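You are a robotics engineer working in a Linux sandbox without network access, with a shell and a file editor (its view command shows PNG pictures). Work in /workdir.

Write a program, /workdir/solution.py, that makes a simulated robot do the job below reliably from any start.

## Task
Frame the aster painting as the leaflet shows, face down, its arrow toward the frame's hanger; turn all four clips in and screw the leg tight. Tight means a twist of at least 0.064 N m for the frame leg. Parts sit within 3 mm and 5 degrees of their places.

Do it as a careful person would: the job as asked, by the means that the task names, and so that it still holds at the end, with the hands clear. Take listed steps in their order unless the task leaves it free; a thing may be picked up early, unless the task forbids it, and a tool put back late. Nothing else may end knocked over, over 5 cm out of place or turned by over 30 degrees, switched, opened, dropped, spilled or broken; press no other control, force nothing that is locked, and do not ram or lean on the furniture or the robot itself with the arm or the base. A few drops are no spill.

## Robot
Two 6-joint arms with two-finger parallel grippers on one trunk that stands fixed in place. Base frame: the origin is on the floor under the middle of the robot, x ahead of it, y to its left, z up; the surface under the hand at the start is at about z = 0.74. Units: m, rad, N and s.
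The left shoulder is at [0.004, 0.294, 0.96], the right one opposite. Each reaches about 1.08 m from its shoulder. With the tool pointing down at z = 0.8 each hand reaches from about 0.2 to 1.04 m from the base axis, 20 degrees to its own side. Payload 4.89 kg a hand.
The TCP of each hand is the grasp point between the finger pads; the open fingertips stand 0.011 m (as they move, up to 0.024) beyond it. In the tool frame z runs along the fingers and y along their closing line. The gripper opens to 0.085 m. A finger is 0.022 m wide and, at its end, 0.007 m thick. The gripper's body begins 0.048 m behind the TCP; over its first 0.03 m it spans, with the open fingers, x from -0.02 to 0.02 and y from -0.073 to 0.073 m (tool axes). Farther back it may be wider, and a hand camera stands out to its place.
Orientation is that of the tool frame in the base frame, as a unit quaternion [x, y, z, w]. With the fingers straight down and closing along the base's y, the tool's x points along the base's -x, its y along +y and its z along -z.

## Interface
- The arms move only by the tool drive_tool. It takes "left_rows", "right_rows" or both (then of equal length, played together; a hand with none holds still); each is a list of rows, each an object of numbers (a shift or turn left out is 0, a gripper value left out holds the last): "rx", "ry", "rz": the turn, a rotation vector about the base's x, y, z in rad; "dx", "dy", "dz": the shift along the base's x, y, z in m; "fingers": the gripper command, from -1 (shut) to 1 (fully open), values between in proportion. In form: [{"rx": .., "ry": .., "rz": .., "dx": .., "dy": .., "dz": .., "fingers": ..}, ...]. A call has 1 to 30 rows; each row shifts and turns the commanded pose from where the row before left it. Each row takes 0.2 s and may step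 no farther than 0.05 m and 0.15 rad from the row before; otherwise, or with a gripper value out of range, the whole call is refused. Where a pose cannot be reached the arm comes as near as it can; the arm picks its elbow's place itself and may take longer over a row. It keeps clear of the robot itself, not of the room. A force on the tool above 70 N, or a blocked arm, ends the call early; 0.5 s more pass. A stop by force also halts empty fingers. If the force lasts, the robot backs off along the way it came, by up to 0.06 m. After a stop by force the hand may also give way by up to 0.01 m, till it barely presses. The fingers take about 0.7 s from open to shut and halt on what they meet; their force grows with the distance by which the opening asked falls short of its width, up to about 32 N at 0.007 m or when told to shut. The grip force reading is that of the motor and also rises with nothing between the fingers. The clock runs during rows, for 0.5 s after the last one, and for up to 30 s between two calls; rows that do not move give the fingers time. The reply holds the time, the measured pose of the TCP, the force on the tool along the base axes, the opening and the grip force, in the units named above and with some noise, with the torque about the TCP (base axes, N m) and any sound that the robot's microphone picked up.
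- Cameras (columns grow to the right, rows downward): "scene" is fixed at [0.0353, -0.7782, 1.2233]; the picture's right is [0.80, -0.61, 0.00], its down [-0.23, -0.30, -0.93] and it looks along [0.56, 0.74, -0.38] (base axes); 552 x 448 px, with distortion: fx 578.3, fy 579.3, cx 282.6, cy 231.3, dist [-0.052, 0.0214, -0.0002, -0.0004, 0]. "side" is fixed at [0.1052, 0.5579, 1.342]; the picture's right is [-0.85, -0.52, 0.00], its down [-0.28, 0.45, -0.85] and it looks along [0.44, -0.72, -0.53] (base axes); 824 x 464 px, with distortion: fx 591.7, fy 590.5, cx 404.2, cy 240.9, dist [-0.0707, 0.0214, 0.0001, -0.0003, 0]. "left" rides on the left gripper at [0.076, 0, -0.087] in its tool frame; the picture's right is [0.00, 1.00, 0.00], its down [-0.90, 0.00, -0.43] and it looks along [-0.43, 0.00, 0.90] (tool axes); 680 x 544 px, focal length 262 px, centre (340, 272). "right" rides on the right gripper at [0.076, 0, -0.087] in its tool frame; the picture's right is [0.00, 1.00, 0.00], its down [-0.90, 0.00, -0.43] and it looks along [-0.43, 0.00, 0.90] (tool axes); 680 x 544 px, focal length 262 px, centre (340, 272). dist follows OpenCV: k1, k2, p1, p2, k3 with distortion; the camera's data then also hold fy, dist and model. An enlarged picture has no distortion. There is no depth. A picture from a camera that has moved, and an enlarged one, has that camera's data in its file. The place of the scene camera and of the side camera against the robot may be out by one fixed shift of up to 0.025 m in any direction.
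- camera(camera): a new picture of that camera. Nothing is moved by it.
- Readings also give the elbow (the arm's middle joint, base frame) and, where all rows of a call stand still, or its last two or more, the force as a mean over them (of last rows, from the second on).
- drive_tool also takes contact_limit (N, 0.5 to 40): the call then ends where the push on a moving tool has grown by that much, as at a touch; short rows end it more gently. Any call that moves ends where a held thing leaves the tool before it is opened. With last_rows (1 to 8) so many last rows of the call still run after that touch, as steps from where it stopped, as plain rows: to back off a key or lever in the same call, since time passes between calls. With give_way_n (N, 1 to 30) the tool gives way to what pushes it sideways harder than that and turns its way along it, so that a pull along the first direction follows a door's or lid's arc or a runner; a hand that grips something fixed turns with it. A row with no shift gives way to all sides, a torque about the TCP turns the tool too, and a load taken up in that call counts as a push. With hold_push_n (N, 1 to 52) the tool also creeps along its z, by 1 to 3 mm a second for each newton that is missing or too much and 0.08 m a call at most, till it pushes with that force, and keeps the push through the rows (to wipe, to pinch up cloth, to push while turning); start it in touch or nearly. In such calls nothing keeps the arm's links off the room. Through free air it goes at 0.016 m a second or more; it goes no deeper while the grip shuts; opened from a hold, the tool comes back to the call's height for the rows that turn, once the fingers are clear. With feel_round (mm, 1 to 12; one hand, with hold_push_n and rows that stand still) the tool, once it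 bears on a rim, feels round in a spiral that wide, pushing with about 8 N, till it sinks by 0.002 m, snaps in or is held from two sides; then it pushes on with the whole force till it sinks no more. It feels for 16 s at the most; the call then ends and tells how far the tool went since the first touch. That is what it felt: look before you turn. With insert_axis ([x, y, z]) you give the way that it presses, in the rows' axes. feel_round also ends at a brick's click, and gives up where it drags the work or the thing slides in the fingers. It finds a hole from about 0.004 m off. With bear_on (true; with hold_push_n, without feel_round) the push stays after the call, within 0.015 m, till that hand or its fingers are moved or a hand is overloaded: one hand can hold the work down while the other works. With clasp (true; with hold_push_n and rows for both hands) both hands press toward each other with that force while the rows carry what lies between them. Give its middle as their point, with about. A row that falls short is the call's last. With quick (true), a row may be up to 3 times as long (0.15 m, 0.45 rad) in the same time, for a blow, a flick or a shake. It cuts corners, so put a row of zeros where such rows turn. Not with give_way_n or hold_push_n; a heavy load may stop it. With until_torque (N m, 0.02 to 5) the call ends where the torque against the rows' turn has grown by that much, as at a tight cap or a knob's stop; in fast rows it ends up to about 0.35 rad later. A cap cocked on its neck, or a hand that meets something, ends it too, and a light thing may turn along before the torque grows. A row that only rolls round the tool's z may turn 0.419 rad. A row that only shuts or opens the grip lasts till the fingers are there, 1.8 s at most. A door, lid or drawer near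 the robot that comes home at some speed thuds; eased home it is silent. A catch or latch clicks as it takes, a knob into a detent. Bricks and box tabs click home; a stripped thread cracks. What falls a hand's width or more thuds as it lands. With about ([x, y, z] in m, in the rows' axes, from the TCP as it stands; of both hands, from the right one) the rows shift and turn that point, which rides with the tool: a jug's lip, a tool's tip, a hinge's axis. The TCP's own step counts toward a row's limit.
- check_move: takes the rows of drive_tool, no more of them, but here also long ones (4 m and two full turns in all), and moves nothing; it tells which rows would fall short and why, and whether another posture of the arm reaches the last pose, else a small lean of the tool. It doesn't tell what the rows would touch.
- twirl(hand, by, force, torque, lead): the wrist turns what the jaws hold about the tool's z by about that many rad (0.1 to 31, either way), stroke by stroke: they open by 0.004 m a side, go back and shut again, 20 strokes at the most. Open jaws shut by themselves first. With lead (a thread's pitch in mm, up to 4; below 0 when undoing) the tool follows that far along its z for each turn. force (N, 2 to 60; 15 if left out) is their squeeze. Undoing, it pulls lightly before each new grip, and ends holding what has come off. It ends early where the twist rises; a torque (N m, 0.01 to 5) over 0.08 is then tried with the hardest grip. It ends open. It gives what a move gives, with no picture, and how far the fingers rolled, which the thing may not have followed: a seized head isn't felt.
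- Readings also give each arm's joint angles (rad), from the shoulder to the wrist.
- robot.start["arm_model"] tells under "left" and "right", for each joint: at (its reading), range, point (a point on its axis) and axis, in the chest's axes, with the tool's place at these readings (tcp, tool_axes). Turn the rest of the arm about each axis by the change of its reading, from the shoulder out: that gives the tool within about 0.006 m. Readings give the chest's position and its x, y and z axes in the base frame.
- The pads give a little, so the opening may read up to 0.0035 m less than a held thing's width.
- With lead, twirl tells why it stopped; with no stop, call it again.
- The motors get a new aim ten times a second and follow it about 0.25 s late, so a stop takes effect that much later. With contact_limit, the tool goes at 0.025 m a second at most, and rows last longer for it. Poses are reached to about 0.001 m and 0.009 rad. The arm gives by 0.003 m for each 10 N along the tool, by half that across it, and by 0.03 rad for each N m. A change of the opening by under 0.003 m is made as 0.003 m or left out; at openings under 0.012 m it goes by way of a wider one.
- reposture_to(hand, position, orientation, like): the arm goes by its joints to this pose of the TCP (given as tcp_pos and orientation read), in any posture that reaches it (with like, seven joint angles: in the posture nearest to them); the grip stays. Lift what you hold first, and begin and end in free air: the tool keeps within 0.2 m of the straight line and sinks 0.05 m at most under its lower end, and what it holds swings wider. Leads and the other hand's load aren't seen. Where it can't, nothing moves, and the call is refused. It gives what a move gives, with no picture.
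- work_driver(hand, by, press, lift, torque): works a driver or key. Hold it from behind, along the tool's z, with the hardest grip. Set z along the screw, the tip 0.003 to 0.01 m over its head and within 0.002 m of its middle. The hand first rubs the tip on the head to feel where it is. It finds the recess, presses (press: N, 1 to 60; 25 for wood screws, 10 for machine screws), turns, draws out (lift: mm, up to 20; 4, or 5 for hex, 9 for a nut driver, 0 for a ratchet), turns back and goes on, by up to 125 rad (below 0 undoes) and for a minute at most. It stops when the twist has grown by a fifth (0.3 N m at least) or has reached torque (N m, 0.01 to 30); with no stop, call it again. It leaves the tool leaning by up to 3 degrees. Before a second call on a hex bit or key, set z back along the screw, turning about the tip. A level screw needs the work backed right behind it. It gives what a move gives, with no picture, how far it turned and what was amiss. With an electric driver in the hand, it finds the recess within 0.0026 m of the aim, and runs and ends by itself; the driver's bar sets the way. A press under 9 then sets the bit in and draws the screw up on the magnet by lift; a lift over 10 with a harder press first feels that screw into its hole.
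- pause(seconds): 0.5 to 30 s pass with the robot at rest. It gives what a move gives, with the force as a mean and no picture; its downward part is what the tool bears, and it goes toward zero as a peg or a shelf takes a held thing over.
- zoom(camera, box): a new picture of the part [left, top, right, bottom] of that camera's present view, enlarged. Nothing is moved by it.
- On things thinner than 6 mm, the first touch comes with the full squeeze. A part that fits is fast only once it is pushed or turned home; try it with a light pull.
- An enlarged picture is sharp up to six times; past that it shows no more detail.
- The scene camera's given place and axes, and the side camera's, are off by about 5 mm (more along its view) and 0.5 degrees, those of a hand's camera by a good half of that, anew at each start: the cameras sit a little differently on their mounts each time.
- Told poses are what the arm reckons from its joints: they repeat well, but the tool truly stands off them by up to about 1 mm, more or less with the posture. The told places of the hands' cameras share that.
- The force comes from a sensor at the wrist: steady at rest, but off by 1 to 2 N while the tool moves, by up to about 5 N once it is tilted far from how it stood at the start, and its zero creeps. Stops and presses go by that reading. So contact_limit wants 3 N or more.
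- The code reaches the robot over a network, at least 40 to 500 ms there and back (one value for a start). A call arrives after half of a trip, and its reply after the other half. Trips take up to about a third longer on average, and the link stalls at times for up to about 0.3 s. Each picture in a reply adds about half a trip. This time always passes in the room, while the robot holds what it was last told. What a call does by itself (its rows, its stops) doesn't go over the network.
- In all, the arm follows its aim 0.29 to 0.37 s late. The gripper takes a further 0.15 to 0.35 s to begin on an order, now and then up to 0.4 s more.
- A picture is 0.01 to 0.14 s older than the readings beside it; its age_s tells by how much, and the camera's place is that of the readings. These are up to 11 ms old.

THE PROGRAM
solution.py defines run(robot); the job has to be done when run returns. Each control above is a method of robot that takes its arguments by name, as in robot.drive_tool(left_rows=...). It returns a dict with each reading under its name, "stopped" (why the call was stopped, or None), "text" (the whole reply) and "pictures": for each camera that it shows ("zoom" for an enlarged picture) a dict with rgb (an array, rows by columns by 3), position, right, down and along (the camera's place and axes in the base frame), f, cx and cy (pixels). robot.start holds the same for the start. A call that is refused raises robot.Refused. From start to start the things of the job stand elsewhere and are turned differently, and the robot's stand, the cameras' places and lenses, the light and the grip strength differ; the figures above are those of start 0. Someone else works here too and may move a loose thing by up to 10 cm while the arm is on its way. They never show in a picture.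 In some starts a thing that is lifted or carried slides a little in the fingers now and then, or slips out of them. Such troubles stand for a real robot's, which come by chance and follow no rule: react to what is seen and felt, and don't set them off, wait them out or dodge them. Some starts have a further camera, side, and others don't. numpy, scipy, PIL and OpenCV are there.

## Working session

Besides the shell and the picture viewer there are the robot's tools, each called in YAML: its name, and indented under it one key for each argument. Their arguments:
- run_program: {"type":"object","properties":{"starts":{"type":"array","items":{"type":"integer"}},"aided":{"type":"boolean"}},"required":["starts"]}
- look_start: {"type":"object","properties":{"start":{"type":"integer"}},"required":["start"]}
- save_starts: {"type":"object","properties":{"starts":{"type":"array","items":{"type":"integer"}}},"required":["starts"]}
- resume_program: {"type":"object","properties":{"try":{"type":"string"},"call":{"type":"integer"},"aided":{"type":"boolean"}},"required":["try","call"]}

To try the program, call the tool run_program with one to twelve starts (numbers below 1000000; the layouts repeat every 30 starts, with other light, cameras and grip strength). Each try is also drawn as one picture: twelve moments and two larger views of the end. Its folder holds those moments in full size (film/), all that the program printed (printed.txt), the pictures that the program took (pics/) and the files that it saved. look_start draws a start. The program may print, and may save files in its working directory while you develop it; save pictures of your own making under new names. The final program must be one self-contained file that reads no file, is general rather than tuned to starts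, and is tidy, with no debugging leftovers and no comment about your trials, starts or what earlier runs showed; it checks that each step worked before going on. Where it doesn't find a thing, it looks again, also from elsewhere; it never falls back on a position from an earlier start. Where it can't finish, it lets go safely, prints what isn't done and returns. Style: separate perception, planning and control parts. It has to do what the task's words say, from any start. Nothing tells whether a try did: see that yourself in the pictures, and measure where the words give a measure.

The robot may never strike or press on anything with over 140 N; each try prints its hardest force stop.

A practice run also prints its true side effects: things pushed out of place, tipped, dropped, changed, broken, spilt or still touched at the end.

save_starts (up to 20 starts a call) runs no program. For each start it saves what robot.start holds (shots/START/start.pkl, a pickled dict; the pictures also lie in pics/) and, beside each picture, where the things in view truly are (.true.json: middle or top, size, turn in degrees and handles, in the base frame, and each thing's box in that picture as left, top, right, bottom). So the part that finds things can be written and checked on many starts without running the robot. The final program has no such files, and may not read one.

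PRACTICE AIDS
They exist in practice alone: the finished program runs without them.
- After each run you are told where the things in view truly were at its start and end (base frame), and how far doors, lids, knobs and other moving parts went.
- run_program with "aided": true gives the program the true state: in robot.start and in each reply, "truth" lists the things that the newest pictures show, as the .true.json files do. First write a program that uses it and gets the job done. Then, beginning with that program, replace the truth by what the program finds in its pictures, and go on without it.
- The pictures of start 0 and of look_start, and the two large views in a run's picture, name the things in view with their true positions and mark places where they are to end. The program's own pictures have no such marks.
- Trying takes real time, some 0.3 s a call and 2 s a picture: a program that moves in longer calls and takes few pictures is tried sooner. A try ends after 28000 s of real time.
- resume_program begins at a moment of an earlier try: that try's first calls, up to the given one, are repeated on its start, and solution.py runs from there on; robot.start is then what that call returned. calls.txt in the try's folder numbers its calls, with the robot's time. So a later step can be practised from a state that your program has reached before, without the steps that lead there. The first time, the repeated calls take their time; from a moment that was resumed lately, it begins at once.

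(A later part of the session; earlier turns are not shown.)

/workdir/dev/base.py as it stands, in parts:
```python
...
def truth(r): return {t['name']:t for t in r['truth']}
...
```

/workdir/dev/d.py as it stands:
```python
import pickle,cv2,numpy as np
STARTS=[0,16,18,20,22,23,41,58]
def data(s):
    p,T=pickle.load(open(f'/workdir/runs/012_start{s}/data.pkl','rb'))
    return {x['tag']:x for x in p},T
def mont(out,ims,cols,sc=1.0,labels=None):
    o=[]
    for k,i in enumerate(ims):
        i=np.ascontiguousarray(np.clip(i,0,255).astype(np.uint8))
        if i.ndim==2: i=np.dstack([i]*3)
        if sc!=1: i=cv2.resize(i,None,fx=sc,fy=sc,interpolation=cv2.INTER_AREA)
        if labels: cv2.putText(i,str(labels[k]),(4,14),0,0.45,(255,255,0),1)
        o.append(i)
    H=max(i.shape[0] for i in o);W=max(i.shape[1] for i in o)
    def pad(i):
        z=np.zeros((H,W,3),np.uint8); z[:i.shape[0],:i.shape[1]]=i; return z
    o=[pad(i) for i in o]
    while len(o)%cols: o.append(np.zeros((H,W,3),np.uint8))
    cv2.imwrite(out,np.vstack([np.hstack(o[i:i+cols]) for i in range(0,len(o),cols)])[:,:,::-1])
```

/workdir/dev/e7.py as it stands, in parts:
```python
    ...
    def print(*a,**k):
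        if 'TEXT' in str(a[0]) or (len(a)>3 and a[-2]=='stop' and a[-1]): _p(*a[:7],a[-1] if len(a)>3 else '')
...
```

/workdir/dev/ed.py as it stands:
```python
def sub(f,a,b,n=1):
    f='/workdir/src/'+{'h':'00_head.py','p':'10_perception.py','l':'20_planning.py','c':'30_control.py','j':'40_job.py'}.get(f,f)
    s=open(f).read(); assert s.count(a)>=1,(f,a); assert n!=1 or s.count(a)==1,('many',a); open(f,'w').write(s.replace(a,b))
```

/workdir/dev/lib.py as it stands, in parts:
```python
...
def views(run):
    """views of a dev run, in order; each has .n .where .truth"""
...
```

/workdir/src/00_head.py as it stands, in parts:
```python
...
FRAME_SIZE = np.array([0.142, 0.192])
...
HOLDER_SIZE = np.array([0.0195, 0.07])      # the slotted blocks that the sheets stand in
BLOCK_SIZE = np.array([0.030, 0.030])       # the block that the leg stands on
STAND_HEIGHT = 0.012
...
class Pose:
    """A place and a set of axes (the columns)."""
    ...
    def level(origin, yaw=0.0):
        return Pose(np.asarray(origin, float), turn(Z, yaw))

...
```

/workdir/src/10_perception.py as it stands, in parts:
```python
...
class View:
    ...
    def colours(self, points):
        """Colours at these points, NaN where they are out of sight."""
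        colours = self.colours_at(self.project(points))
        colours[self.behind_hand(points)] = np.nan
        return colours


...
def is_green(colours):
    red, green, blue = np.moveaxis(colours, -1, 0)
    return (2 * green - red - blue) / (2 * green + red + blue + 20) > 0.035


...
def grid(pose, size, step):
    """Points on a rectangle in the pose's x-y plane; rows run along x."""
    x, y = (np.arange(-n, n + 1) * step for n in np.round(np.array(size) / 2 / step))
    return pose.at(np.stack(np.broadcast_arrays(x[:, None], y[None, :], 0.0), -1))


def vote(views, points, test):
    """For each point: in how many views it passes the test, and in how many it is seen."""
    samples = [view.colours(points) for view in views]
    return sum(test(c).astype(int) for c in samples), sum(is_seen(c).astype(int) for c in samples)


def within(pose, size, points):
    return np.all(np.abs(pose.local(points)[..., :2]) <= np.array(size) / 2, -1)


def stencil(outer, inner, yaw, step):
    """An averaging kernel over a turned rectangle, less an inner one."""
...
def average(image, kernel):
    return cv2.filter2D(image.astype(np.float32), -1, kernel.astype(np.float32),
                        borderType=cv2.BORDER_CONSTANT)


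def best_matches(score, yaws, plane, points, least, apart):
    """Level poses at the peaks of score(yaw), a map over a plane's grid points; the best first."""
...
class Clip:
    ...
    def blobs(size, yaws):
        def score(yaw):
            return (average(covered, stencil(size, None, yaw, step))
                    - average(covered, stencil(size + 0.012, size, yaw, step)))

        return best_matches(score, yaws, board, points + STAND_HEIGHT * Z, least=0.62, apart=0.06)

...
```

```bash
cd /workdir; cat src/40_job.py; cat build.sh; cat dev/t12.py; cat dev/lib.py; cat dev/wrap.py
```

```text
# ---------------------------------------------------------------------------
# The job
# ---------------------------------------------------------------------------

class Job:
    def __init__(self, robot):
        self.robot = robot
        self.hands = [Hand(robot, "left"), Hand(robot, "right")]
        self.board = Pose.level([0.42, 0, BOARD_HEIGHT_GUESS])
        self.frame = None
        self.holders = {}       # the holder of each sheet that still stands
        self.block = None       # the leg's
        self.active = None

    # --- getting about

    def hand_for(self, point):
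        """The hand on that side of the board, with the other one out of its way."""
        return self.take_turn(self.hands[0] if self.board.local(point)[1] > 0 else self.hands[1])

    def take_turn(self, hand):
        if self.active not in (None, hand):
            self.park(self.active)
        self.active = hand
        return hand

    def go(self, hand, pose, **options):
        hand.travel(pose, self.board.origin[2] + CLEAR_HEIGHT, **options)

    def look_from(self, hand, pose):
        self.go(hand, pose, opening=FULL_OPENING, tolerance=0.02)
        return hand.look()

    def park(self, hand):
        aside = self.board.origin + [0, 0.35 * hand.side, 0.3]
        self.go(hand, Pose(aside, downward(-X)), tolerance=0.05)

    def carry(self, hand, pose, reach, leaving):
        """Bring the held thing, whose foot is `reach` below the TCP, from its stand to a pose."""
        standing = [(holder, (0.04, SHEET_SIZE[1] + 0.005), SHEET_SIZE[0])
                    for holder in self.holders.values() if holder is not leaving]
        if self.block not in (None, leaving):
            standing.append((self.block, (0.05, 0.1), STAND_HEIGHT + LEG_LENGTH))
        height = carrying_height(hand.pose.origin, pose.origin, standing, self.board)
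        hand.travel(pose, height + reach, step=0.025, tolerance=0.001)

    def pick(self, hand, pose, width):
        """Grip a standing thing from above and draw it off its stand; tells whether that worked."""
        self.go(hand, pose.shifted((GRIP_DEPTH + 0.008) * Z), opening=width + 0.022, tolerance=0.001)
        if not hand.feel(pose, step=0.005) and hand.grip(width):
            hand.rise(STAND_HEIGHT + 0.008, step=0.008)
            return True
        hand.open(width + 0.022)
        hand.rise(GRIP_DEPTH + 0.01)
        return False

    def put_back(self, hand):
        """Set down what the hand still holds where it was taken from."""
        if hand.held_width:
            hand.travel(hand.taken_at.shifted(0.04 * Z), self.board.origin[2] + 0.25, tolerance=0.001)
            hand.feel(hand.taken_at)
            hand.open(hand.held_width + 0.022)
            hand.rise(0.04)

    # --- finding things

    def find_frame(self):
        """Look over the table with both hands, from several places if need be."""
        views = []
        for ahead, aside in ((0.42, 0.25), (0.52, 0.2), (0.36, 0.4)):
            for hand in self.hands:
                hand.travel(Pose(np.array([ahead, aside * hand.side, 1.08]), downward(-X)), 1.08,
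                            opening=FULL_OPENING, tolerance=0.05)
                views.append(hand.look())
            self.frame = spot_frame(views, BOARD_HEIGHT_GUESS + FRAME_HEIGHT)
            board = spot_board(views, BOARD_HEIGHT_GUESS)
            if self.frame and board:
                self.board = board
                return
        raise Failed("the frame is not to be seen")

    def calibrate(self, hand):
        """Learn how the hand's camera sits, and the board's height, from the frame."""
        for _ in range(3):
            views = [self.look_from(hand, pose) for pose in calibration_tour(self.frame, hand.easy)]
            seen = calibrate(views, self.frame, height_known=False)
            if seen is None:
                self.search_frame(hand)
                continue
            guess = seen[1].origin[2] - FRAME_HEIGHT
            felt = hand.height_under(seen[1].origin, either_way(seen[1].y, hand.easy),
                                     guess - 0.008, guess + 0.008)
            if felt is None:
                continue
            seen = calibrate(views, seen[1].shifted((felt - guess) * Z), height_known=True)
            frame = seen and facing_from_hanger(views[-1].remounted(seen[0]), seen[1])
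            if frame:
                hand.mount, self.frame = seen[0], frame
                self.board = self.board.moved_to([*self.board.origin[:2], felt])
                return
        raise Failed(f"the {hand.name} camera can't make out the frame")

    def search_frame(self, hand):
        """Find the frame anew, as someone may have moved it."""
        for aside in (0.0, 0.1, -0.1):
            hand.travel(Pose(self.board.at([0, aside, 0.3]), downward(-X)), self.board.origin[2] + 0.3,
                        tolerance=0.02)
            found = spot_frame([hand.look()], self.frame.origin[2])
            if found:
                self.frame = found if found.x @ self.frame.x > 0 else found.turned(turn(Z, 180))
                return
        raise Failed("the frame is not to be seen any more")

    def see_frame(self, hand, go_over):
        """Measure the frame from where `go_over` takes the hand; returns the view."""
        for _ in range(4):
            go_over()
            view = hand.look()
            frame = fit_wooden_top(view, self.frame, FRAME_SIZE)
            if frame:
                self.frame = frame
                return view
            self.search_frame(hand)
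        raise Failed("the frame can't be measured")

    def view_frame(self, hand, quarter_turns=0):
        def go_over():
            along = either_way(self.frame.y, hand.easy)
            side = turn(Z, 90 * quarter_turns * hand.side) @ along
            self.go(hand, over_frame(self.frame, side), opening=FULL_OPENING)

        return self.see_frame(hand, go_over)

    def see_clips(self, hand):
        """The frame's clips; those that don't show from one side are looked for from others."""
        clips = {}
        for quarter_turns in range(3):
            for clip in find_clips(self.view_frame(hand, quarter_turns), self.frame):
                clips.setdefault(round(clip.inward), clip)
            if len(clips) == 4:
                break
        return list(clips.values())

    def see_boss(self, hand):
        """The middle of the boss's top, in the frame's axes."""
        for quarter_turns in range(3):
            boss = find_boss(self.view_frame(hand, quarter_turns), self.frame)
            if boss is not None:
                return self.frame.local(boss)
        raise Failed("the boss is not to be seen")

    def inspect(self, hand, holder):
        """What stands in a holder, and its own pose there; (None, None) if nothing does."""
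        for from_behind in (False, True):
            view = self.look_from(hand, facing_holder(holder, hand.easy, from_behind))
            face = fit_standing(view, holder)
            kind, sheet = read_face(view, face) if face else (None, None)
            if sheet:
                return kind, sheet
        return None, None

    def survey(self):
        """Find the sheets in their holders and the leg's block."""
        views = []
        for stagger in (0.0, -0.07, 0.05):
            for hand in self.hands[::-1]:
                self.take_turn(hand)
                views += [self.look_from(hand, pose)
                          for pose in survey_tour(self.board, hand.easy, stagger)]
            holders, blocks = find_stands(views, self.board, self.frame)
            if len(holders) >= len(STACK) and blocks:
                break
        self.block = blocks[0] if blocks else None
        self.holders = {}
        for holder in sorted(holders, key=lambda holder: -holder.origin[1]):
            kind, _ = self.inspect(self.hand_for(holder.origin), holder)
            if kind:
                self.holders[kind] = holder

    def measure_stand(self, hand, stand, size, camera_side):
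        view = self.look_from(hand, over_stand(stand, camera_side))
        return fit_wooden_top(view, stand, size, (0.005, 0.002, 0.001), least=0.3) or stand

    # --- the sheets

    def lay_in(self, kind):
        for _ in range(5):
            try:
                taken = self.take_standing(kind)
                if taken is None:
                    self.survey()
                    continue
                hand, grip = taken
                self.lay_down(hand, kind, grip)
                self.check_face(kind, self.settle(hand, kind))
                return
            except Slipped:
                print(f"The {kind} has slipped.")
        raise Failed(f"the {kind} can't be brought into the frame")

    def take_standing(self, kind):
        """Draw a sheet out of its holder; returns the hand and its pose in the sheet's axes."""
        if kind not in self.holders:
            return None
        hand = self.hand_for(self.holders[kind].origin)
        clips = self.see_clips(hand) if kind == "backboard" else []
        camera_side = either_way(self.holders[kind].y, hand.easy)
        holder = self.measure_stand(hand, self.holders[kind], HOLDER_SIZE, camera_side)
        found, sheet = self.inspect(hand, holder)
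        if found != kind:
            return None
        sheet = upright_in(holder, sheet, symmetric=kind in ("pane", "mount"), frame=self.frame)
        grip = sheet_grip(kind, sheet, camera_side, clips)
        return (hand, grip) if self.pick(hand, sheet.carrying(grip), THICKNESS[kind]) else None

    def lay_down(self, hand, kind, grip):
        plan = LayDown(kind, grip, self.frame)
        if not any(self.stand_in_frame(hand, kind, plan) for _ in range(3)):
            raise Failed(f"the {kind} doesn't go into the frame")
        hand.follow([plan.upright(plan.afloat), *plan.leaning_over()])
        hand.open(LOWERING_OPENING)
        way = plan.lowering()
        if hand.follow(way):
            hand.follow(way[-1:], step=0.003)
        self.holders.pop(kind, None)
        hand.rise(0.04)

    def stand_in_frame(self, hand, kind, plan):
        """Stand the held sheet in the rebate, and learn by that just how it lies in the fingers."""
        def go_over():
            plan.frame = self.frame
            self.carry(hand, plan.upright(FIN_HEIGHT + HEADROOM, yaw), plan.reach, self.holders.get(kind))

        yaw = ENTRY_YAW * sign(np.cross(plan.upright(0).x, hand.easy)[2])
        self.see_frame(hand, go_over)
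        go_over()

        # Pressed on its foot, a sheet that has turned in the fingers comes square again.
        if not hand.feel(plan.upright(plan.ground - 0.006, yaw), force=7):
            return False
        slide = hand.pose.origin[2] - plan.upright(plan.ground).origin[2]
        hand.follow([hand.pose.shifted((plan.afloat - plan.ground) * Z)], step=0.004)
        if not self.frame_is_there(hand):
            return False
        plan.frame, plan.grip = self.frame, plan.grip.shifted(plan.top * slide * X)
        hand.follow([plan.upright(plan.afloat, part * yaw) for part in np.linspace(1, 0, 12)])

        # The frame gives way when pushed: afterwards the sheet's end lies against its wall.
        push = -sign(self.board.local(self.frame.origin)[1])
        hand.follow([plan.upright(plan.afloat).shifted(0.003 * push * self.frame.y)], step=0.001)
        if not self.frame_is_there(hand):
            return False
        beside = self.frame.local(hand.pose.origin)[1] - push * (REBATE_SIZE - SHEET_SIZE)[1] / 2
        plan.frame, plan.grip = self.frame, plan.grip.moved_to([plan.grip.origin[0], beside, 0])
        return True

    def frame_is_there(self, hand):
        frame = fit_wooden_top(hand.look(), self.frame, FRAME_SIZE)
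        self.frame = frame or self.frame
        return frame is not None

    def settle(self, hand, kind):
        """Feel whether a sheet lies flat in the rebate, and slide it off the rim if it doesn't."""
        level = self.frame.origin[2] + stack_height(STACK[:STACK.index(kind) + 1])

        def excess(probe):
            height = hand.height_under(self.frame.at(probe), either_way(self.frame.y, hand.easy),
                                       level - 0.004, level + 0.025)
            return -0.004 if height is None else height - level

        for _ in range(5):
            view = self.view_frame(hand)
            heights = [excess(probe) for probe in SEAT_PROBES[:2]]
            if np.abs(heights).max() < 0.0013:
                return view
            heights += [excess(probe) for probe in SEAT_PROBES[2:]]
            if max(heights) < -0.0013:
                raise Slipped()
            spot, shift = slide_off_rim(heights)
            if shift.any():
                excess(spot)
                hand.drag([hand.pose.shifted(self.frame.axes @ shift)], step=0.001)
                hand.rise(0.02)
        raise Failed(f"the {kind} doesn't lie flat in the frame")

    def check_face(self, kind, view):
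        if kind in ("painting", "backboard"):
            level = stack_height(STACK[:STACK.index(kind) + 1])
            found, sheet = read_face(view, self.frame.shifted(level * Z))
            if found != kind or sheet is None or not np.allclose(sheet.axes, self.frame.axes, atol=0.1):
                raise Failed(f"the {kind} doesn't lie the right way round")

    # --- the clips

    def turn_clips(self):
        hand = self.active
        for _ in range(10):
            clips = self.see_clips(hand)
            out = [clip for clip in clips if abs(clip.to_go) > 3.5]
            if not out and len(clips) == 4:
                return
            if out:
                self.turn_clip(hand, max(out, key=lambda clip: abs(clip.to_go)))
        raise Failed("not all four clips are turned in")

    def turn_clip(self, hand, clip):
        swing = clip_swing(self.frame, clip, hand.easy)
        hand.travel(swing[0].shifted(0.015 * Z), swing[0].origin[2] + 0.04, opening=0.016, tolerance=0.001)
        if not hand.feel(swing[0], step=0.004):
            hand.open(0.0)
            hand.follow(swing[1:])
            hand.open(0.016)
        hand.rise(0.03)

    # --- the leg

    def fit_leg(self):
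        for _ in range(5):
            if self.block is None:
                self.survey()
                continue
            hand = self.hand_for(self.block.origin)
            boss = self.see_boss(hand)
            try:
                if not self.take_leg(hand):
                    self.block = None
                    continue
                if not any(self.enter_stud(hand, boss) for _ in range(3)):
                    raise Failed("the leg's stud doesn't find the boss's hole")
            except Slipped:
                print("The leg has slipped.")
                continue
            return self.tighten(hand, self.frame.at(boss)[2])
        raise Failed("the leg can't be brought to the frame")

    def take_leg(self, hand):
        block = self.measure_stand(hand, self.block, BLOCK_SIZE, -X)
        return self.pick(hand, holding_leg(block.origin - STUD_LENGTH * Z), LEG_WIDTH)

    def enter_stud(self, hand, boss):
        """Set the stud into the boss's hole; a touch on the backboard tells how deep it has gone."""
        def beside(height):
            return holding_leg(self.frame.at([0, 0, boss[2] + height]))

        def sunk():
            return 0.0013 < on_boss.origin[2] - hand.pose.origin[2] < 0.004

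        self.see_frame(hand, lambda: self.carry(hand, beside(HEADROOM + 0.01), LEG_REACH, self.block))
        if not hand.feel(beside(-BOSS_HEIGHT - 0.006), step=0.002):
            return False
        on_boss = hand.pose.moved_to([*self.frame.at(boss)[:2], hand.pose.origin[2] + BOSS_HEIGHT])
        hand.travel(on_boss.shifted(0.003 * Z), on_boss.origin[2] + 0.004, step=0.01, tolerance=0.0007)
        if hand.feel(on_boss.shifted(-0.005 * Z), step=0.001) and not sunk():
            hand.drive([{}] * 5, hold_push_n=6, feel_round=3)
        return sunk()

    def tighten(self, hand, boss_height):
        """Screw the leg in till the twist rises, and feel whether it has come down on the boss."""
        for _ in range(3):
            grip = hand.pose
            tight = hand.screw_in(LEG_TORQUE, LEG_PITCH)
            grip = grip.moved_to(hand.pose.origin)
            hand.open(LEG_WIDTH + 0.022)
            hand.rise(GRIP_DEPTH + 0.01)
            home = boss_height + LEG_LENGTH
            top = hand.height_under(grip.origin, -X, home - 0.003, home + 0.008)
            hand.rise(0.01)
            if top is None:
                break
            if tight and top < home + 0.0012:
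                return
            hand.open(LEG_WIDTH + 0.022)
            hand.feel(grip, step=0.004)
        raise Failed("the leg doesn't get tight")

    # --- all of it

    def prepare(self):
        self.find_frame()
        for hand in self.hands:
            self.park(hand)
        for hand in self.hands:
            self.calibrate(self.take_turn(hand))
        self.survey()

    def withdraw(self):
        for hand in self.hands:
            for move in (self.put_back, self.park):
                try:
                    move(hand)
                except (Failed, Slipped, self.robot.Refused) as trouble:
                    print(f"The {hand.name} hand can't withdraw: {trouble}.")

    def work(self):
        steps = [("finding the parts", self.prepare)]
        steps += [(f"laying in the {kind}", partial(self.lay_in, kind)) for kind in STACK]
        steps += [("turning the clips in", self.turn_clips), ("screwing the leg on", self.fit_leg)]
        for number, (_, step) in enumerate(steps):
            try:
                step()
            except (Failed, Slipped, self.robot.Refused) as trouble:
                print(f"Stopped: {trouble}. Not done: {', '.join(name for name, _ in steps[number:])}.")
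                break
        else:
            print("The painting is framed, the clips are turned in and the leg is tight.")
        self.withdraw()


def run(robot):
    Job(robot).work()
#!/bin/sh
# build.sh final | build.sh dev [extra.py]
cd /workdir
if [ "$1" = final ]; then cat src/[0-9]*.py > solution.py; else cat src/[0-9]*.py $2 dev/wrap.py > solution.py; fi
python3 -m py_compile solution.py && wc -l solution.py
from lib import *
import sys
from multiprocessing import Pool
def f(r):
    L=[v for v in views(os.path.basename(r)) if v.where.endswith('prepare>survey')]
    c=np.array(L[-1].truth['picture frame']['centre']); o=[]
    for n in sorted({6,len(L)}):
        H,B=find_stands([v() for v in L[:n]],Pose.level([c[0]-0.03,c[1],0.748]),Pose.level(c))
        e=[]
        for p in H+B:
            d=(p.origin-c)[:2]*1e3
            t=min([(-105,-240),(30,-240),(-105,240),(30,240),(-140,-70)],key=lambda t:np.linalg.norm(d-t)); e.append([*(d-t),heading(p.x)])
        o.append('%d+%d %s'%(len(H),len(B),np.abs(e).max(0).round(1)))
    return r[-3:]+' '+' / '.join(o)
print(' | '.join(Pool(2).map(f,sum((sorted(glob.glob(f'/workdir/runs/{a}*')) for a in sys.argv[1:]),[]))))
import glob
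src=''.join(open(f).read() for f in sorted(glob.glob('/workdir/src/[0-9]*.py')))
exec(compile(src,'sol','exec'))
from d import *
np.set_printoptions(precision=2,suppress=True,linewidth=200)
CAMAX=np.array([[0,1,0],[-0.9032,0,-0.4292],[-0.4292,0,0.9032]]).T
def V(p,mount=np.zeros(6),gap=0.085):
    R=np.column_stack([p['right'],p['down'],p['along']])@CAMAX.T
    tool=Pose(np.array(p['position'])-R@[0.076,0,-0.087],R)
    return View(p,tool,gap,mount)
import json,os
def views(run):
    """views of a dev run, in order; each has .n .where .truth"""
    d=glob.glob(f'/workdir/runs/{run}*')[0] if not os.path.isdir(f'/workdir/runs/{run}') else f'/workdir/runs/{run}'
    meta=pickle.load(open(d+'/views.pkl','rb'))
    fs=sorted(f for f in glob.glob(d+'/pics/*.png') if not os.path.basename(f).startswith('000'))
    fs=fs[len(fs)-len(meta):] if len(fs)>len(meta) else fs
    out=[]
    for m,f in zip(meta,fs):
        out.append(Lazy(m,f))
    return out
class Lazy:
    def __init__(s,m,f): s.m=m; s.f=f; s.n=m['n']; s.where=m['where']; s.truth=m['truth']; s.name=m['name']
    def __call__(s):
        m=s.m; p=dict(rgb=cv2.imread(s.f)[:,:,::-1],f=262.5,cx=340.,cy=272.,position=m['told'][0],right=m['told'][1][:,0],down=m['told'][1][:,1],along=m['told'][1][:,2])
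        j=json.load(open(s.f[:-4]+'.json')); p.update(f=j['f'],cx=j['cx'],cy=j['cy'])
        assert np.allclose(j['position'],p['position'],atol=1e-3),s.f
        v=View(p,Pose(*m['tool']),m['opening'],m['mount']); v.raw=p['rgb']; return v


# ======== development wrapper (not part of the final program) ========
import pickle as _pickle, traceback as _tb, inspect as _inspect
np.set_printoptions(precision=4, suppress=True, linewidth=220)
_LOG = open('log.txt', 'w')
_VIEWS = []
_TRUTH = {}
def _log(*a):
    print(*a, file=_LOG); _LOG.flush()
def _fmt(x):
    if isinstance(x, Pose): return 'P(%s x%s z%s)' % ((x.origin*1e3).round(1), x.x.round(3), x.z.round(3))
    if isinstance(x, Clip): return 'Clip(%s,%.0f)' % ((x.screw[:2]*1e3).round(1), x.to_go)
    if isinstance(x, (list, tuple)): return '[' + ', '.join(_fmt(i) for i in x) + ']'
    if isinstance(x, (float, np.floating)): return '%.4f' % x
    return str(x).replace('\n', '')
def _where():
    return '>'.join(f.function for f in _inspect.stack(0)[::-1] if isinstance(f.frame.f_locals.get('self'), Job) and f.function not in ('work', 'go', 'look_from'))
class _Robot:
    def __init__(s, r): s.r = r; s.start = r.start; s.Refused = r.Refused; s.n = 0; s.last = {}
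    def __getattr__(s, name):
        def call(**k):
            s.n += 1
            rep = getattr(s.r, name)(**k)
            side = k.get('hand') or ('left' if 'left_rows' in k else 'right' if 'right_rows' in k else None)
            o = '%d %s %s' % (s.n, _where(), name[:5])
            if side and side+'_tcp_pos' in rep:
                g = lambda key: rep.get(side+'_'+key)
                o += ' %s t%.0f p%s F%s M%s gap %.1f/%.0f q7 %.1f' % (side[0], rep['time_s'], (np.array(g('tcp_pos'))*1e3).round(1), g('contact_force'), g('moment'), g('finger_gap')*1e3, g('grasp_force'), g('joint angles')[-1])
                ex = [l for l in rep['text'].split('\n') if not l.startswith(('left_', 'right_', 'chest', 'time_s', 'left joints', 'right joints'))]
                if ex: o += ' || ' + ' | '.join(ex)[:260]
            _log(o)
            for t in rep.get('truth', []):
                v = {q: t[q] for q in ('centre', 'yaw', 'tilt', 'now') if q in t}
                if s.last.get(t['name']) != v and name == 'camera':
                    s.last[t['name']] = v; _log('      T', t['name'], *v.values())
                _TRUTH[t['name']] = t
            return rep
        return call
def _trace(name):
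    f = globals()[name]
    def g(*a, **k):
        r = f(*a, **k); _log('    =', name, _fmt(r)); return r
    globals()[name] = g
for _n in TRACED if 'TRACED' in globals() else ('spot_frame', 'spot_board', 'calibrate', 'fit_wooden_top', 'find_clips', 'find_boss', 'find_stands', 'fit_standing', 'read_face', 'find_lying', 'find_leg'):
    if _n in globals(): _trace(_n)
_look = Hand.look
def _look2(self):
    v = _look(self)
    _VIEWS.append(dict(n=self.robot.n, where=_where(), name=self.name, tool=(v.tool.origin, v.tool.axes), opening=v.opening, mount=self.mount, told=(v.told.origin, v.told.axes), truth=dict(_TRUTH)))
    return v
Hand.look = _look2
_hu = Hand.height_under
def _hu2(self, *a):
    r = _hu(self, *a); _log('    = height', _fmt(r)); return r
Hand.height_under = _hu2
_run = run
def run(robot):
    try:
        (dev_run if 'dev_run' in globals() else _run)(_Robot(robot))
    except Exception:
        _log(_tb.format_exc()); print(_tb.format_exc()[-700:])
    _pickle.dump(_VIEWS, open('views.pkl', 'wb'))
```

```bash
cd /workdir/dev; cat > t13.py <<'E'
from lib import *
import sys
from multiprocessing import Pool
T=[(-105,-240),(30,-240),(-105,240),(30,240),(-140,-70)]
def f(r):
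    L=[v for v in views(os.path.basename(r)) if v.where.endswith('prepare>survey')]
    c=np.array(L[-1].truth['picture frame']['centre']); 
    vs=[v() for v in L[:6]]
    board=Pose.level([c[0]-0.03,c[1],0.748]); step=0.0015
    points = grid(board, (0.6, 1.0), step)
    bare,seen = vote(vs, points, is_bare_board)
    wood = vote(vs, points, is_wood)[0]
    green = vote(vs, points, is_green)[0]
    ims=[]
    for t in T:
        p=c[:2]+np.array(t)/1e3
        i,j=np.unravel_index(np.linalg.norm(points[...,:2]-p,axis=-1).argmin(),points.shape[:2])
        s=np.s_[i-16:i+17,j-32:j+33]
        im=np.stack([wood[s]/np.maximum(seen[s],1),bare[s]/np.maximum(seen[s],1),(bare[s]==0)*(wood[s]>0)],-1)*255
        ims.append(cv2.resize(im.astype(np.uint8),None,fx=3,fy=3,interpolation=0))
    o=np.hstack(ims); cv2.putText(o,r[-3:],(2,15),0,0.5,(255,255,255))
    return o
rs=sum((sorted(glob.glob(f'/workdir/runs/{a}*')) for a in sys.argv[1:]),[])
cv2.imwrite('/workdir/tmp/a.png',np.vstack(Pool(2).map(f,rs))[:,:,::-1])
E
python3 t13.py 016_start25 016_start27 018_start101 018_start102 018_start103 018_start107 018_start108 018_start111 018_start112; ls /workdir/runs | tail -20
```

```text
016_start26
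016_start27
016_start28
016_start29
017_start25
017_start26
017_start27
017_start28
018_start101
018_start102
018_start103
018_start104
018_start105
018_start106
018_start107
018_start108
018_start109
018_start110
018_start111
018_start112
```

View /workdir/tmp/a.png

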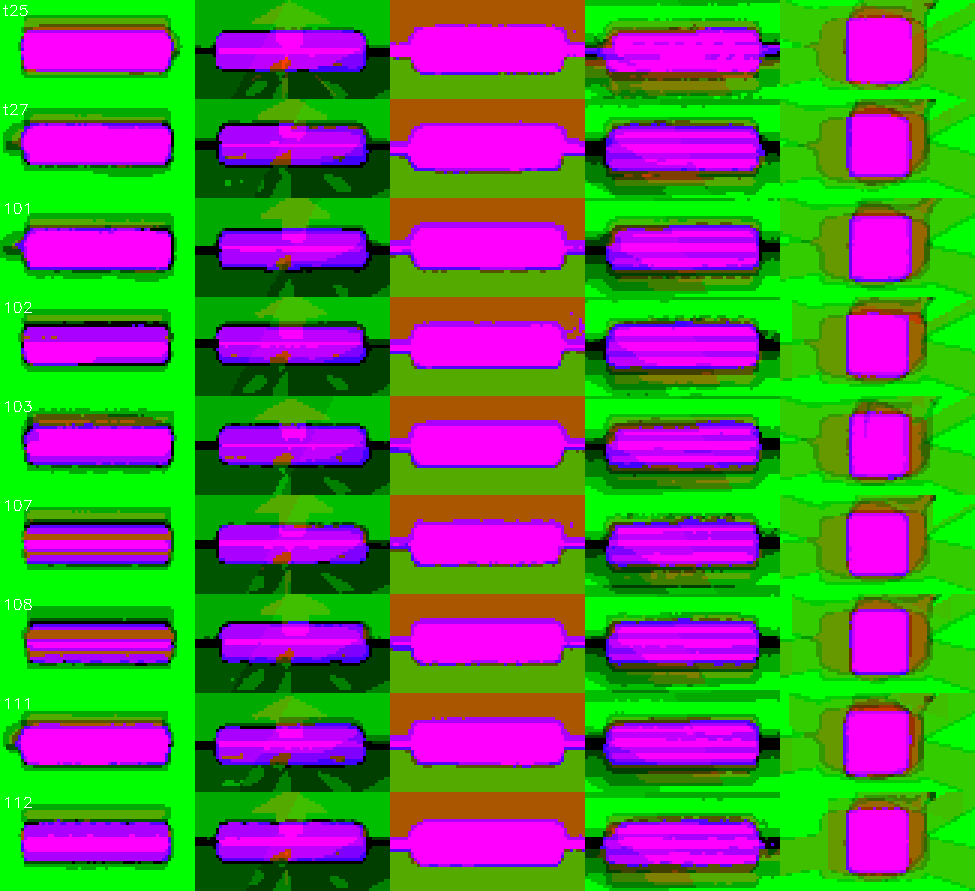

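```bash
cd /workdir/dev; cat > t13.py <<'E'
from lib import *
import sys
from multiprocessing import Pool
T=[(-105,-240),(30,-240),(-105,240),(30,240),(-140,-70)]
def f(r):
    L=[v for v in views(os.path.basename(r)) if v.where.endswith('prepare>survey')]
    c=np.array(L[-1].truth['picture frame']['centre']); 
    vs=[v() for v in L[:6]]
    board=Pose.level([c[0]-0.03,c[1],0.748]); step=0.0015
    points = grid(board, (0.6, 1.0), step)
    bare,seen = vote(vs, points, is_bare_board)
    wood = vote(vs, points, is_wood)[0]
    green = vote(vs, points, is_green)[0]
    b=bare>0
    cov=ndimage.binary_fill_holes(b)&~b&(wood>0)
    im=np.stack([ndimage.binary_fill_holes(b),b,cov],-1)*255
    o=cv2.resize(im.astype(np.uint8),None,fx=0.7,fy=0.7,interpolation=0)[40:240].copy(); cv2.putText(o,r[-3:],(2,15),0,0.5,(255,255,255))
    return o
rs=sum((sorted(glob.glob(f'/workdir/runs/{a}*')) for a in sys.argv[1:]),[])
o=Pool(2).map(f,rs)
cv2.imwrite('/workdir/tmp/a.png',np.vstack([np.hstack(o[i:i+2]) for i in range(0,len(o),2)])[:,:,::-1])
E
python3 t13.py 016_start25 016_start27 018_start101 018_start107 018_start111 018_start112
```

```text
(no output)
```

View /workdir/tmp/a.png

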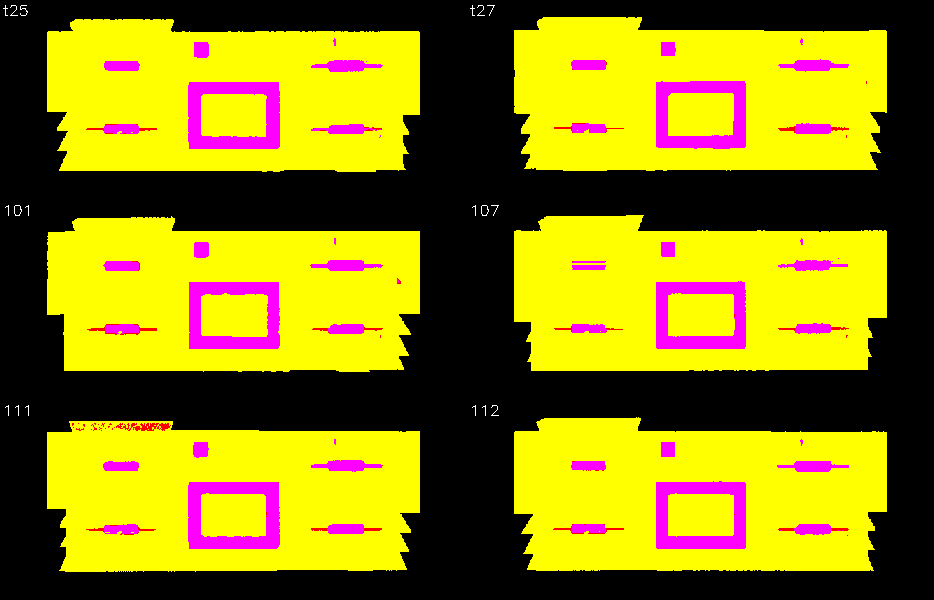

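```bash
cd /workdir/dev; cat ed.py; python3 - <<'E'
from ed import sub
sub('p','''    def blobs(size, yaws):
        def score(yaw):
            return (average(covered, stencil(size, None, yaw, step))
                    - average(covered, stencil(size + 0.012, size, yaw, step)))

        return best_matches(score, yaws, board, points + STAND_HEIGHT * Z, least=0.62, apart=0.06)

    return blobs(HOLDER_SIZE, range(-90, 90, 2)), blobs(BLOCK_SIZE, range(-45, 45, 5))
''','''    def blobs(size, yaws, least):
        def score(yaw):
            return (average(covered, stencil(size + 0.002, None, yaw, step))
                    - average(covered, stencil(size + 0.016, size + 0.006, yaw, step)))

        return best_matches(score, yaws, board, points + STAND_HEIGHT * Z, least, apart=0.06)

    return blobs(HOLDER_SIZE, range(-90, 90, 2), 0.42), blobs(BLOCK_SIZE, range(-45, 45, 3), 0.7)
''')
E
time python3 t12.py 015 016 018
```

```text
def sub(f,a,b,n=1):
    f='/workdir/src/'+{'h':'00_head.py','p':'10_perception.py','l':'20_planning.py','c':'30_control.py','j':'40_job.py'}.get(f,f)
    s=open(f).read(); assert s.count(a)>=1,(f,a); assert n!=1 or s.count(a)==1,('many',a); open(f,'w').write(s.replace(a,b))
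rt5 4+1 [1.5 1.5 2. ] | rt8 4+1 [0.5 2.  2. ] | t13 4+1 [1.5 1.5 2. ] | t14 4+1 [0.5 1.5 2. ] | t15 4+1 [1.5 1.5 2. ] | t17 4+1 [0.5 1.5 2. ] | t19 4+1 [1.5 1.5 2. ] | t21 4+1 [1.5 0.5 2. ] | t24 4+1 [1.5 1.5 2. ] | t25 4+1 [1.5 1.5 2. ] | t26 4+1 [3.  1.5 2. ] | t27 4+1 [3.  0.5 2. ] | t28 4+1 [1.5 1.5 2. ] | t29 4+1 [1.5 1.5 2. ] | 101 4+1 [1.5 1.  2. ] | 102 4+1 [1.5 1.5 2. ] / 4+1 [1.5 1.5 2. ] | 103 4+1 [0.5 1.5 2. ] | 104 4+1 [1.5 1.5 2. ] | 105 4+1 [1.5 1.5 2. ] | 106 4+1 [1.5 1.5 2. ] | 107 4+1 [1.5 0.5 2. ] / 4+1 [1.5 1.5 2. ] | 108 4+1 [1.5 1.5 2. ] / 3+1 [1.5 1.5 2. ] | 109 4+1 [1.5 1.5 2. ] | 110 4+1 [1.5 0.5 2. ] | 111 4+1 [1.5 1.5 2. ] | 112 4+1 [1.5 1.5 2. ]
real	1m6.898s
user	1m58.155s
sys	0m2.909s
```

```bash
cd /workdir/dev; cat > t14.py <<'E'
from lib import *
import sys
for r in ['018_start108','018_start107','018_start102','016_start25']:
    L=[v for v in views(r) if v.where.endswith('prepare>survey')]
    c=np.array(L[-1].truth['picture frame']['centre'])
    board=Pose.level([c[0]-0.03,c[1],0.748])
    P=grid(board,(0.6,1.0),0.003)
    H=grid(Pose.level([c[0]-0.105,c[1]-0.24,0.748]),(0.016,0.06),0.001)
    for v in L[:3]:
        v=v(); C=v.colours(P); g=is_green(C)
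        h=v.colours(H); 
        red=lambda c:(c[...,0]-c[...,1])/(c[...,0]+c[...,1]+20)
        med=np.median(red(C[g])); fb=is_green(h)&(red(h)<med+0.04)
        print(r[-3:],'board',np.median(C[g],0),np.percentile(C[g].sum(-1),[5,25,50,75,90,95]),'false',round(fb.mean(),2),np.median(h[fb],0) if fb.any() else '', np.percentile(h[fb].sum(-1),[5,50]) if fb.any() else '')
E
python3 t14.py
```

```text
108 board [116.21 130.03 101.78] [234.39 309.14 347.79 371.36 392.04 407.82] false 0.1 [143.89 150.37 123.3 ] [387.86 417.2 ]
108 board [113.08 125.7   97.36] [231.36 294.27 336.77 359.16 375.65 396.1 ] false 0.24 [127.83 136.18 106.09] [353.64 370.78]
108 board [125.56 137.99 109.44] [280.68 320.69 373.5  402.57 421.47 434.22] false 0.0  
107 board [105.39 116.07  89.41] [230.4  290.83 311.25 337.1  361.49 372.32] false 0.08 [122.4  123.94  98.34] [324.04 344.81]
107 board [111.   120.77  93.05] [253.65 300.67 324.52 352.43 377.52 388.18] false 0.18 [115.58 119.87  92.28] [317.56 326.51]
107 board [115.94 124.59  97.28] [255.57 301.13 338.11 363.23 382.71 391.61] false 0.0  
102 board [118.41 133.1  105.93] [259.08 329.45 357.45 384.76 408.49 425.23] false 0.0  
102 board [121.47 135.09 107.02] [274.49 335.1  363.82 393.02 416.07 428.14] false 0.0 [112.62 115.08  85.77] [290.89 313.36]
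102 board [141.65 156.56 126.44] [332.64 388.55 424.35 463.59 484.6  493.7 ] false 0.0  
t25 board [125.76 134.05 100.67] [260.52 325.82 360.43 386.95 410.44 423.4 ] false 0.0  
t25 board [126.94 132.65 100.  ] [263.77 323.48 358.78 391.2  410.7  420.16] false 0.0  
t25 board [117.06 121.09  92.68] [251.66 291.65 330.76 360.92 375.3  382.08] false 0.0  
```

```bash
cd /workdir/dev; python3 - <<'E'
from ed import sub
sub('p','''    covered = ndimage.binary_fill_holes(bare) & ~bare & wood & ~within(frame, FRAME_SIZE + 0.01, points)
''','''    covered = ndimage.binary_closing(ndimage.binary_fill_holes(bare) & ~bare & wood, np.ones((5, 5)))
    covered &= ~within(frame, FRAME_SIZE + 0.01, points)
''')
sub('p','0.42), blobs','0.5), blobs')
sub('j','''        views = []
        for stagger in (0.0, -0.07, 0.05):
            for hand in self.hands[::-1]:''','''        for stagger in (0.0, -0.07, 0.05):
            views = []
            for hand in self.hands[::-1]:''')
E
sed -i 's/for n in sorted({6,len(L)}):/for n in range(6,len(L)+1,6):/; s/L\[:n\]/L[n-6:n]/' t12.py; time python3 t12.py 016_start25 016_start26 016_start27 018
```

```text
t25 4+1 [1.5 1.5 2. ] | t26 4+1 [3.  1.5 2. ] | t27 4+1 [3.  0.5 2. ] | 101 4+1 [1.5 1.  2. ] | 102 4+1 [1.5 1.5 2. ] / 3+1 [25.5 85.5  2. ] / 4+1 [1.5 1.5 2. ] | 103 4+1 [0.5 1.5 2. ] | 104 4+1 [1.5 1.5 2. ] | 105 4+1 [1.5 1.5 2. ] | 106 4+1 [1.5 1.5 2. ] | 107 4+1 [1.5 1.5 2. ] / 3+2 [24. 84.  3.] / 4+1 [0.5 3.  2. ] | 108 4+1 [1.5 1.5 2. ] / 3+1 [27.  85.5  2. ] / 4+1 [1. 3. 2.] | 109 4+1 [1.5 1.5 2. ] | 110 4+1 [1.5 0.5 2. ] | 111 4+1 [1.5 1.5 2. ] | 112 4+1 [1.5 1.5 2. ]
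real	0m42.408s
user	1m19.507s
sys	0m1.705s
```

```bash
cd /workdir/dev; python3 - <<'E'
from ed import sub
sub('j','for stagger in (0.0, -0.07, 0.05):','for stagger in (0.0, 0.05, -0.03):')
E
cd ..; ./build.sh dev
```

```text
1377 solution.py
```

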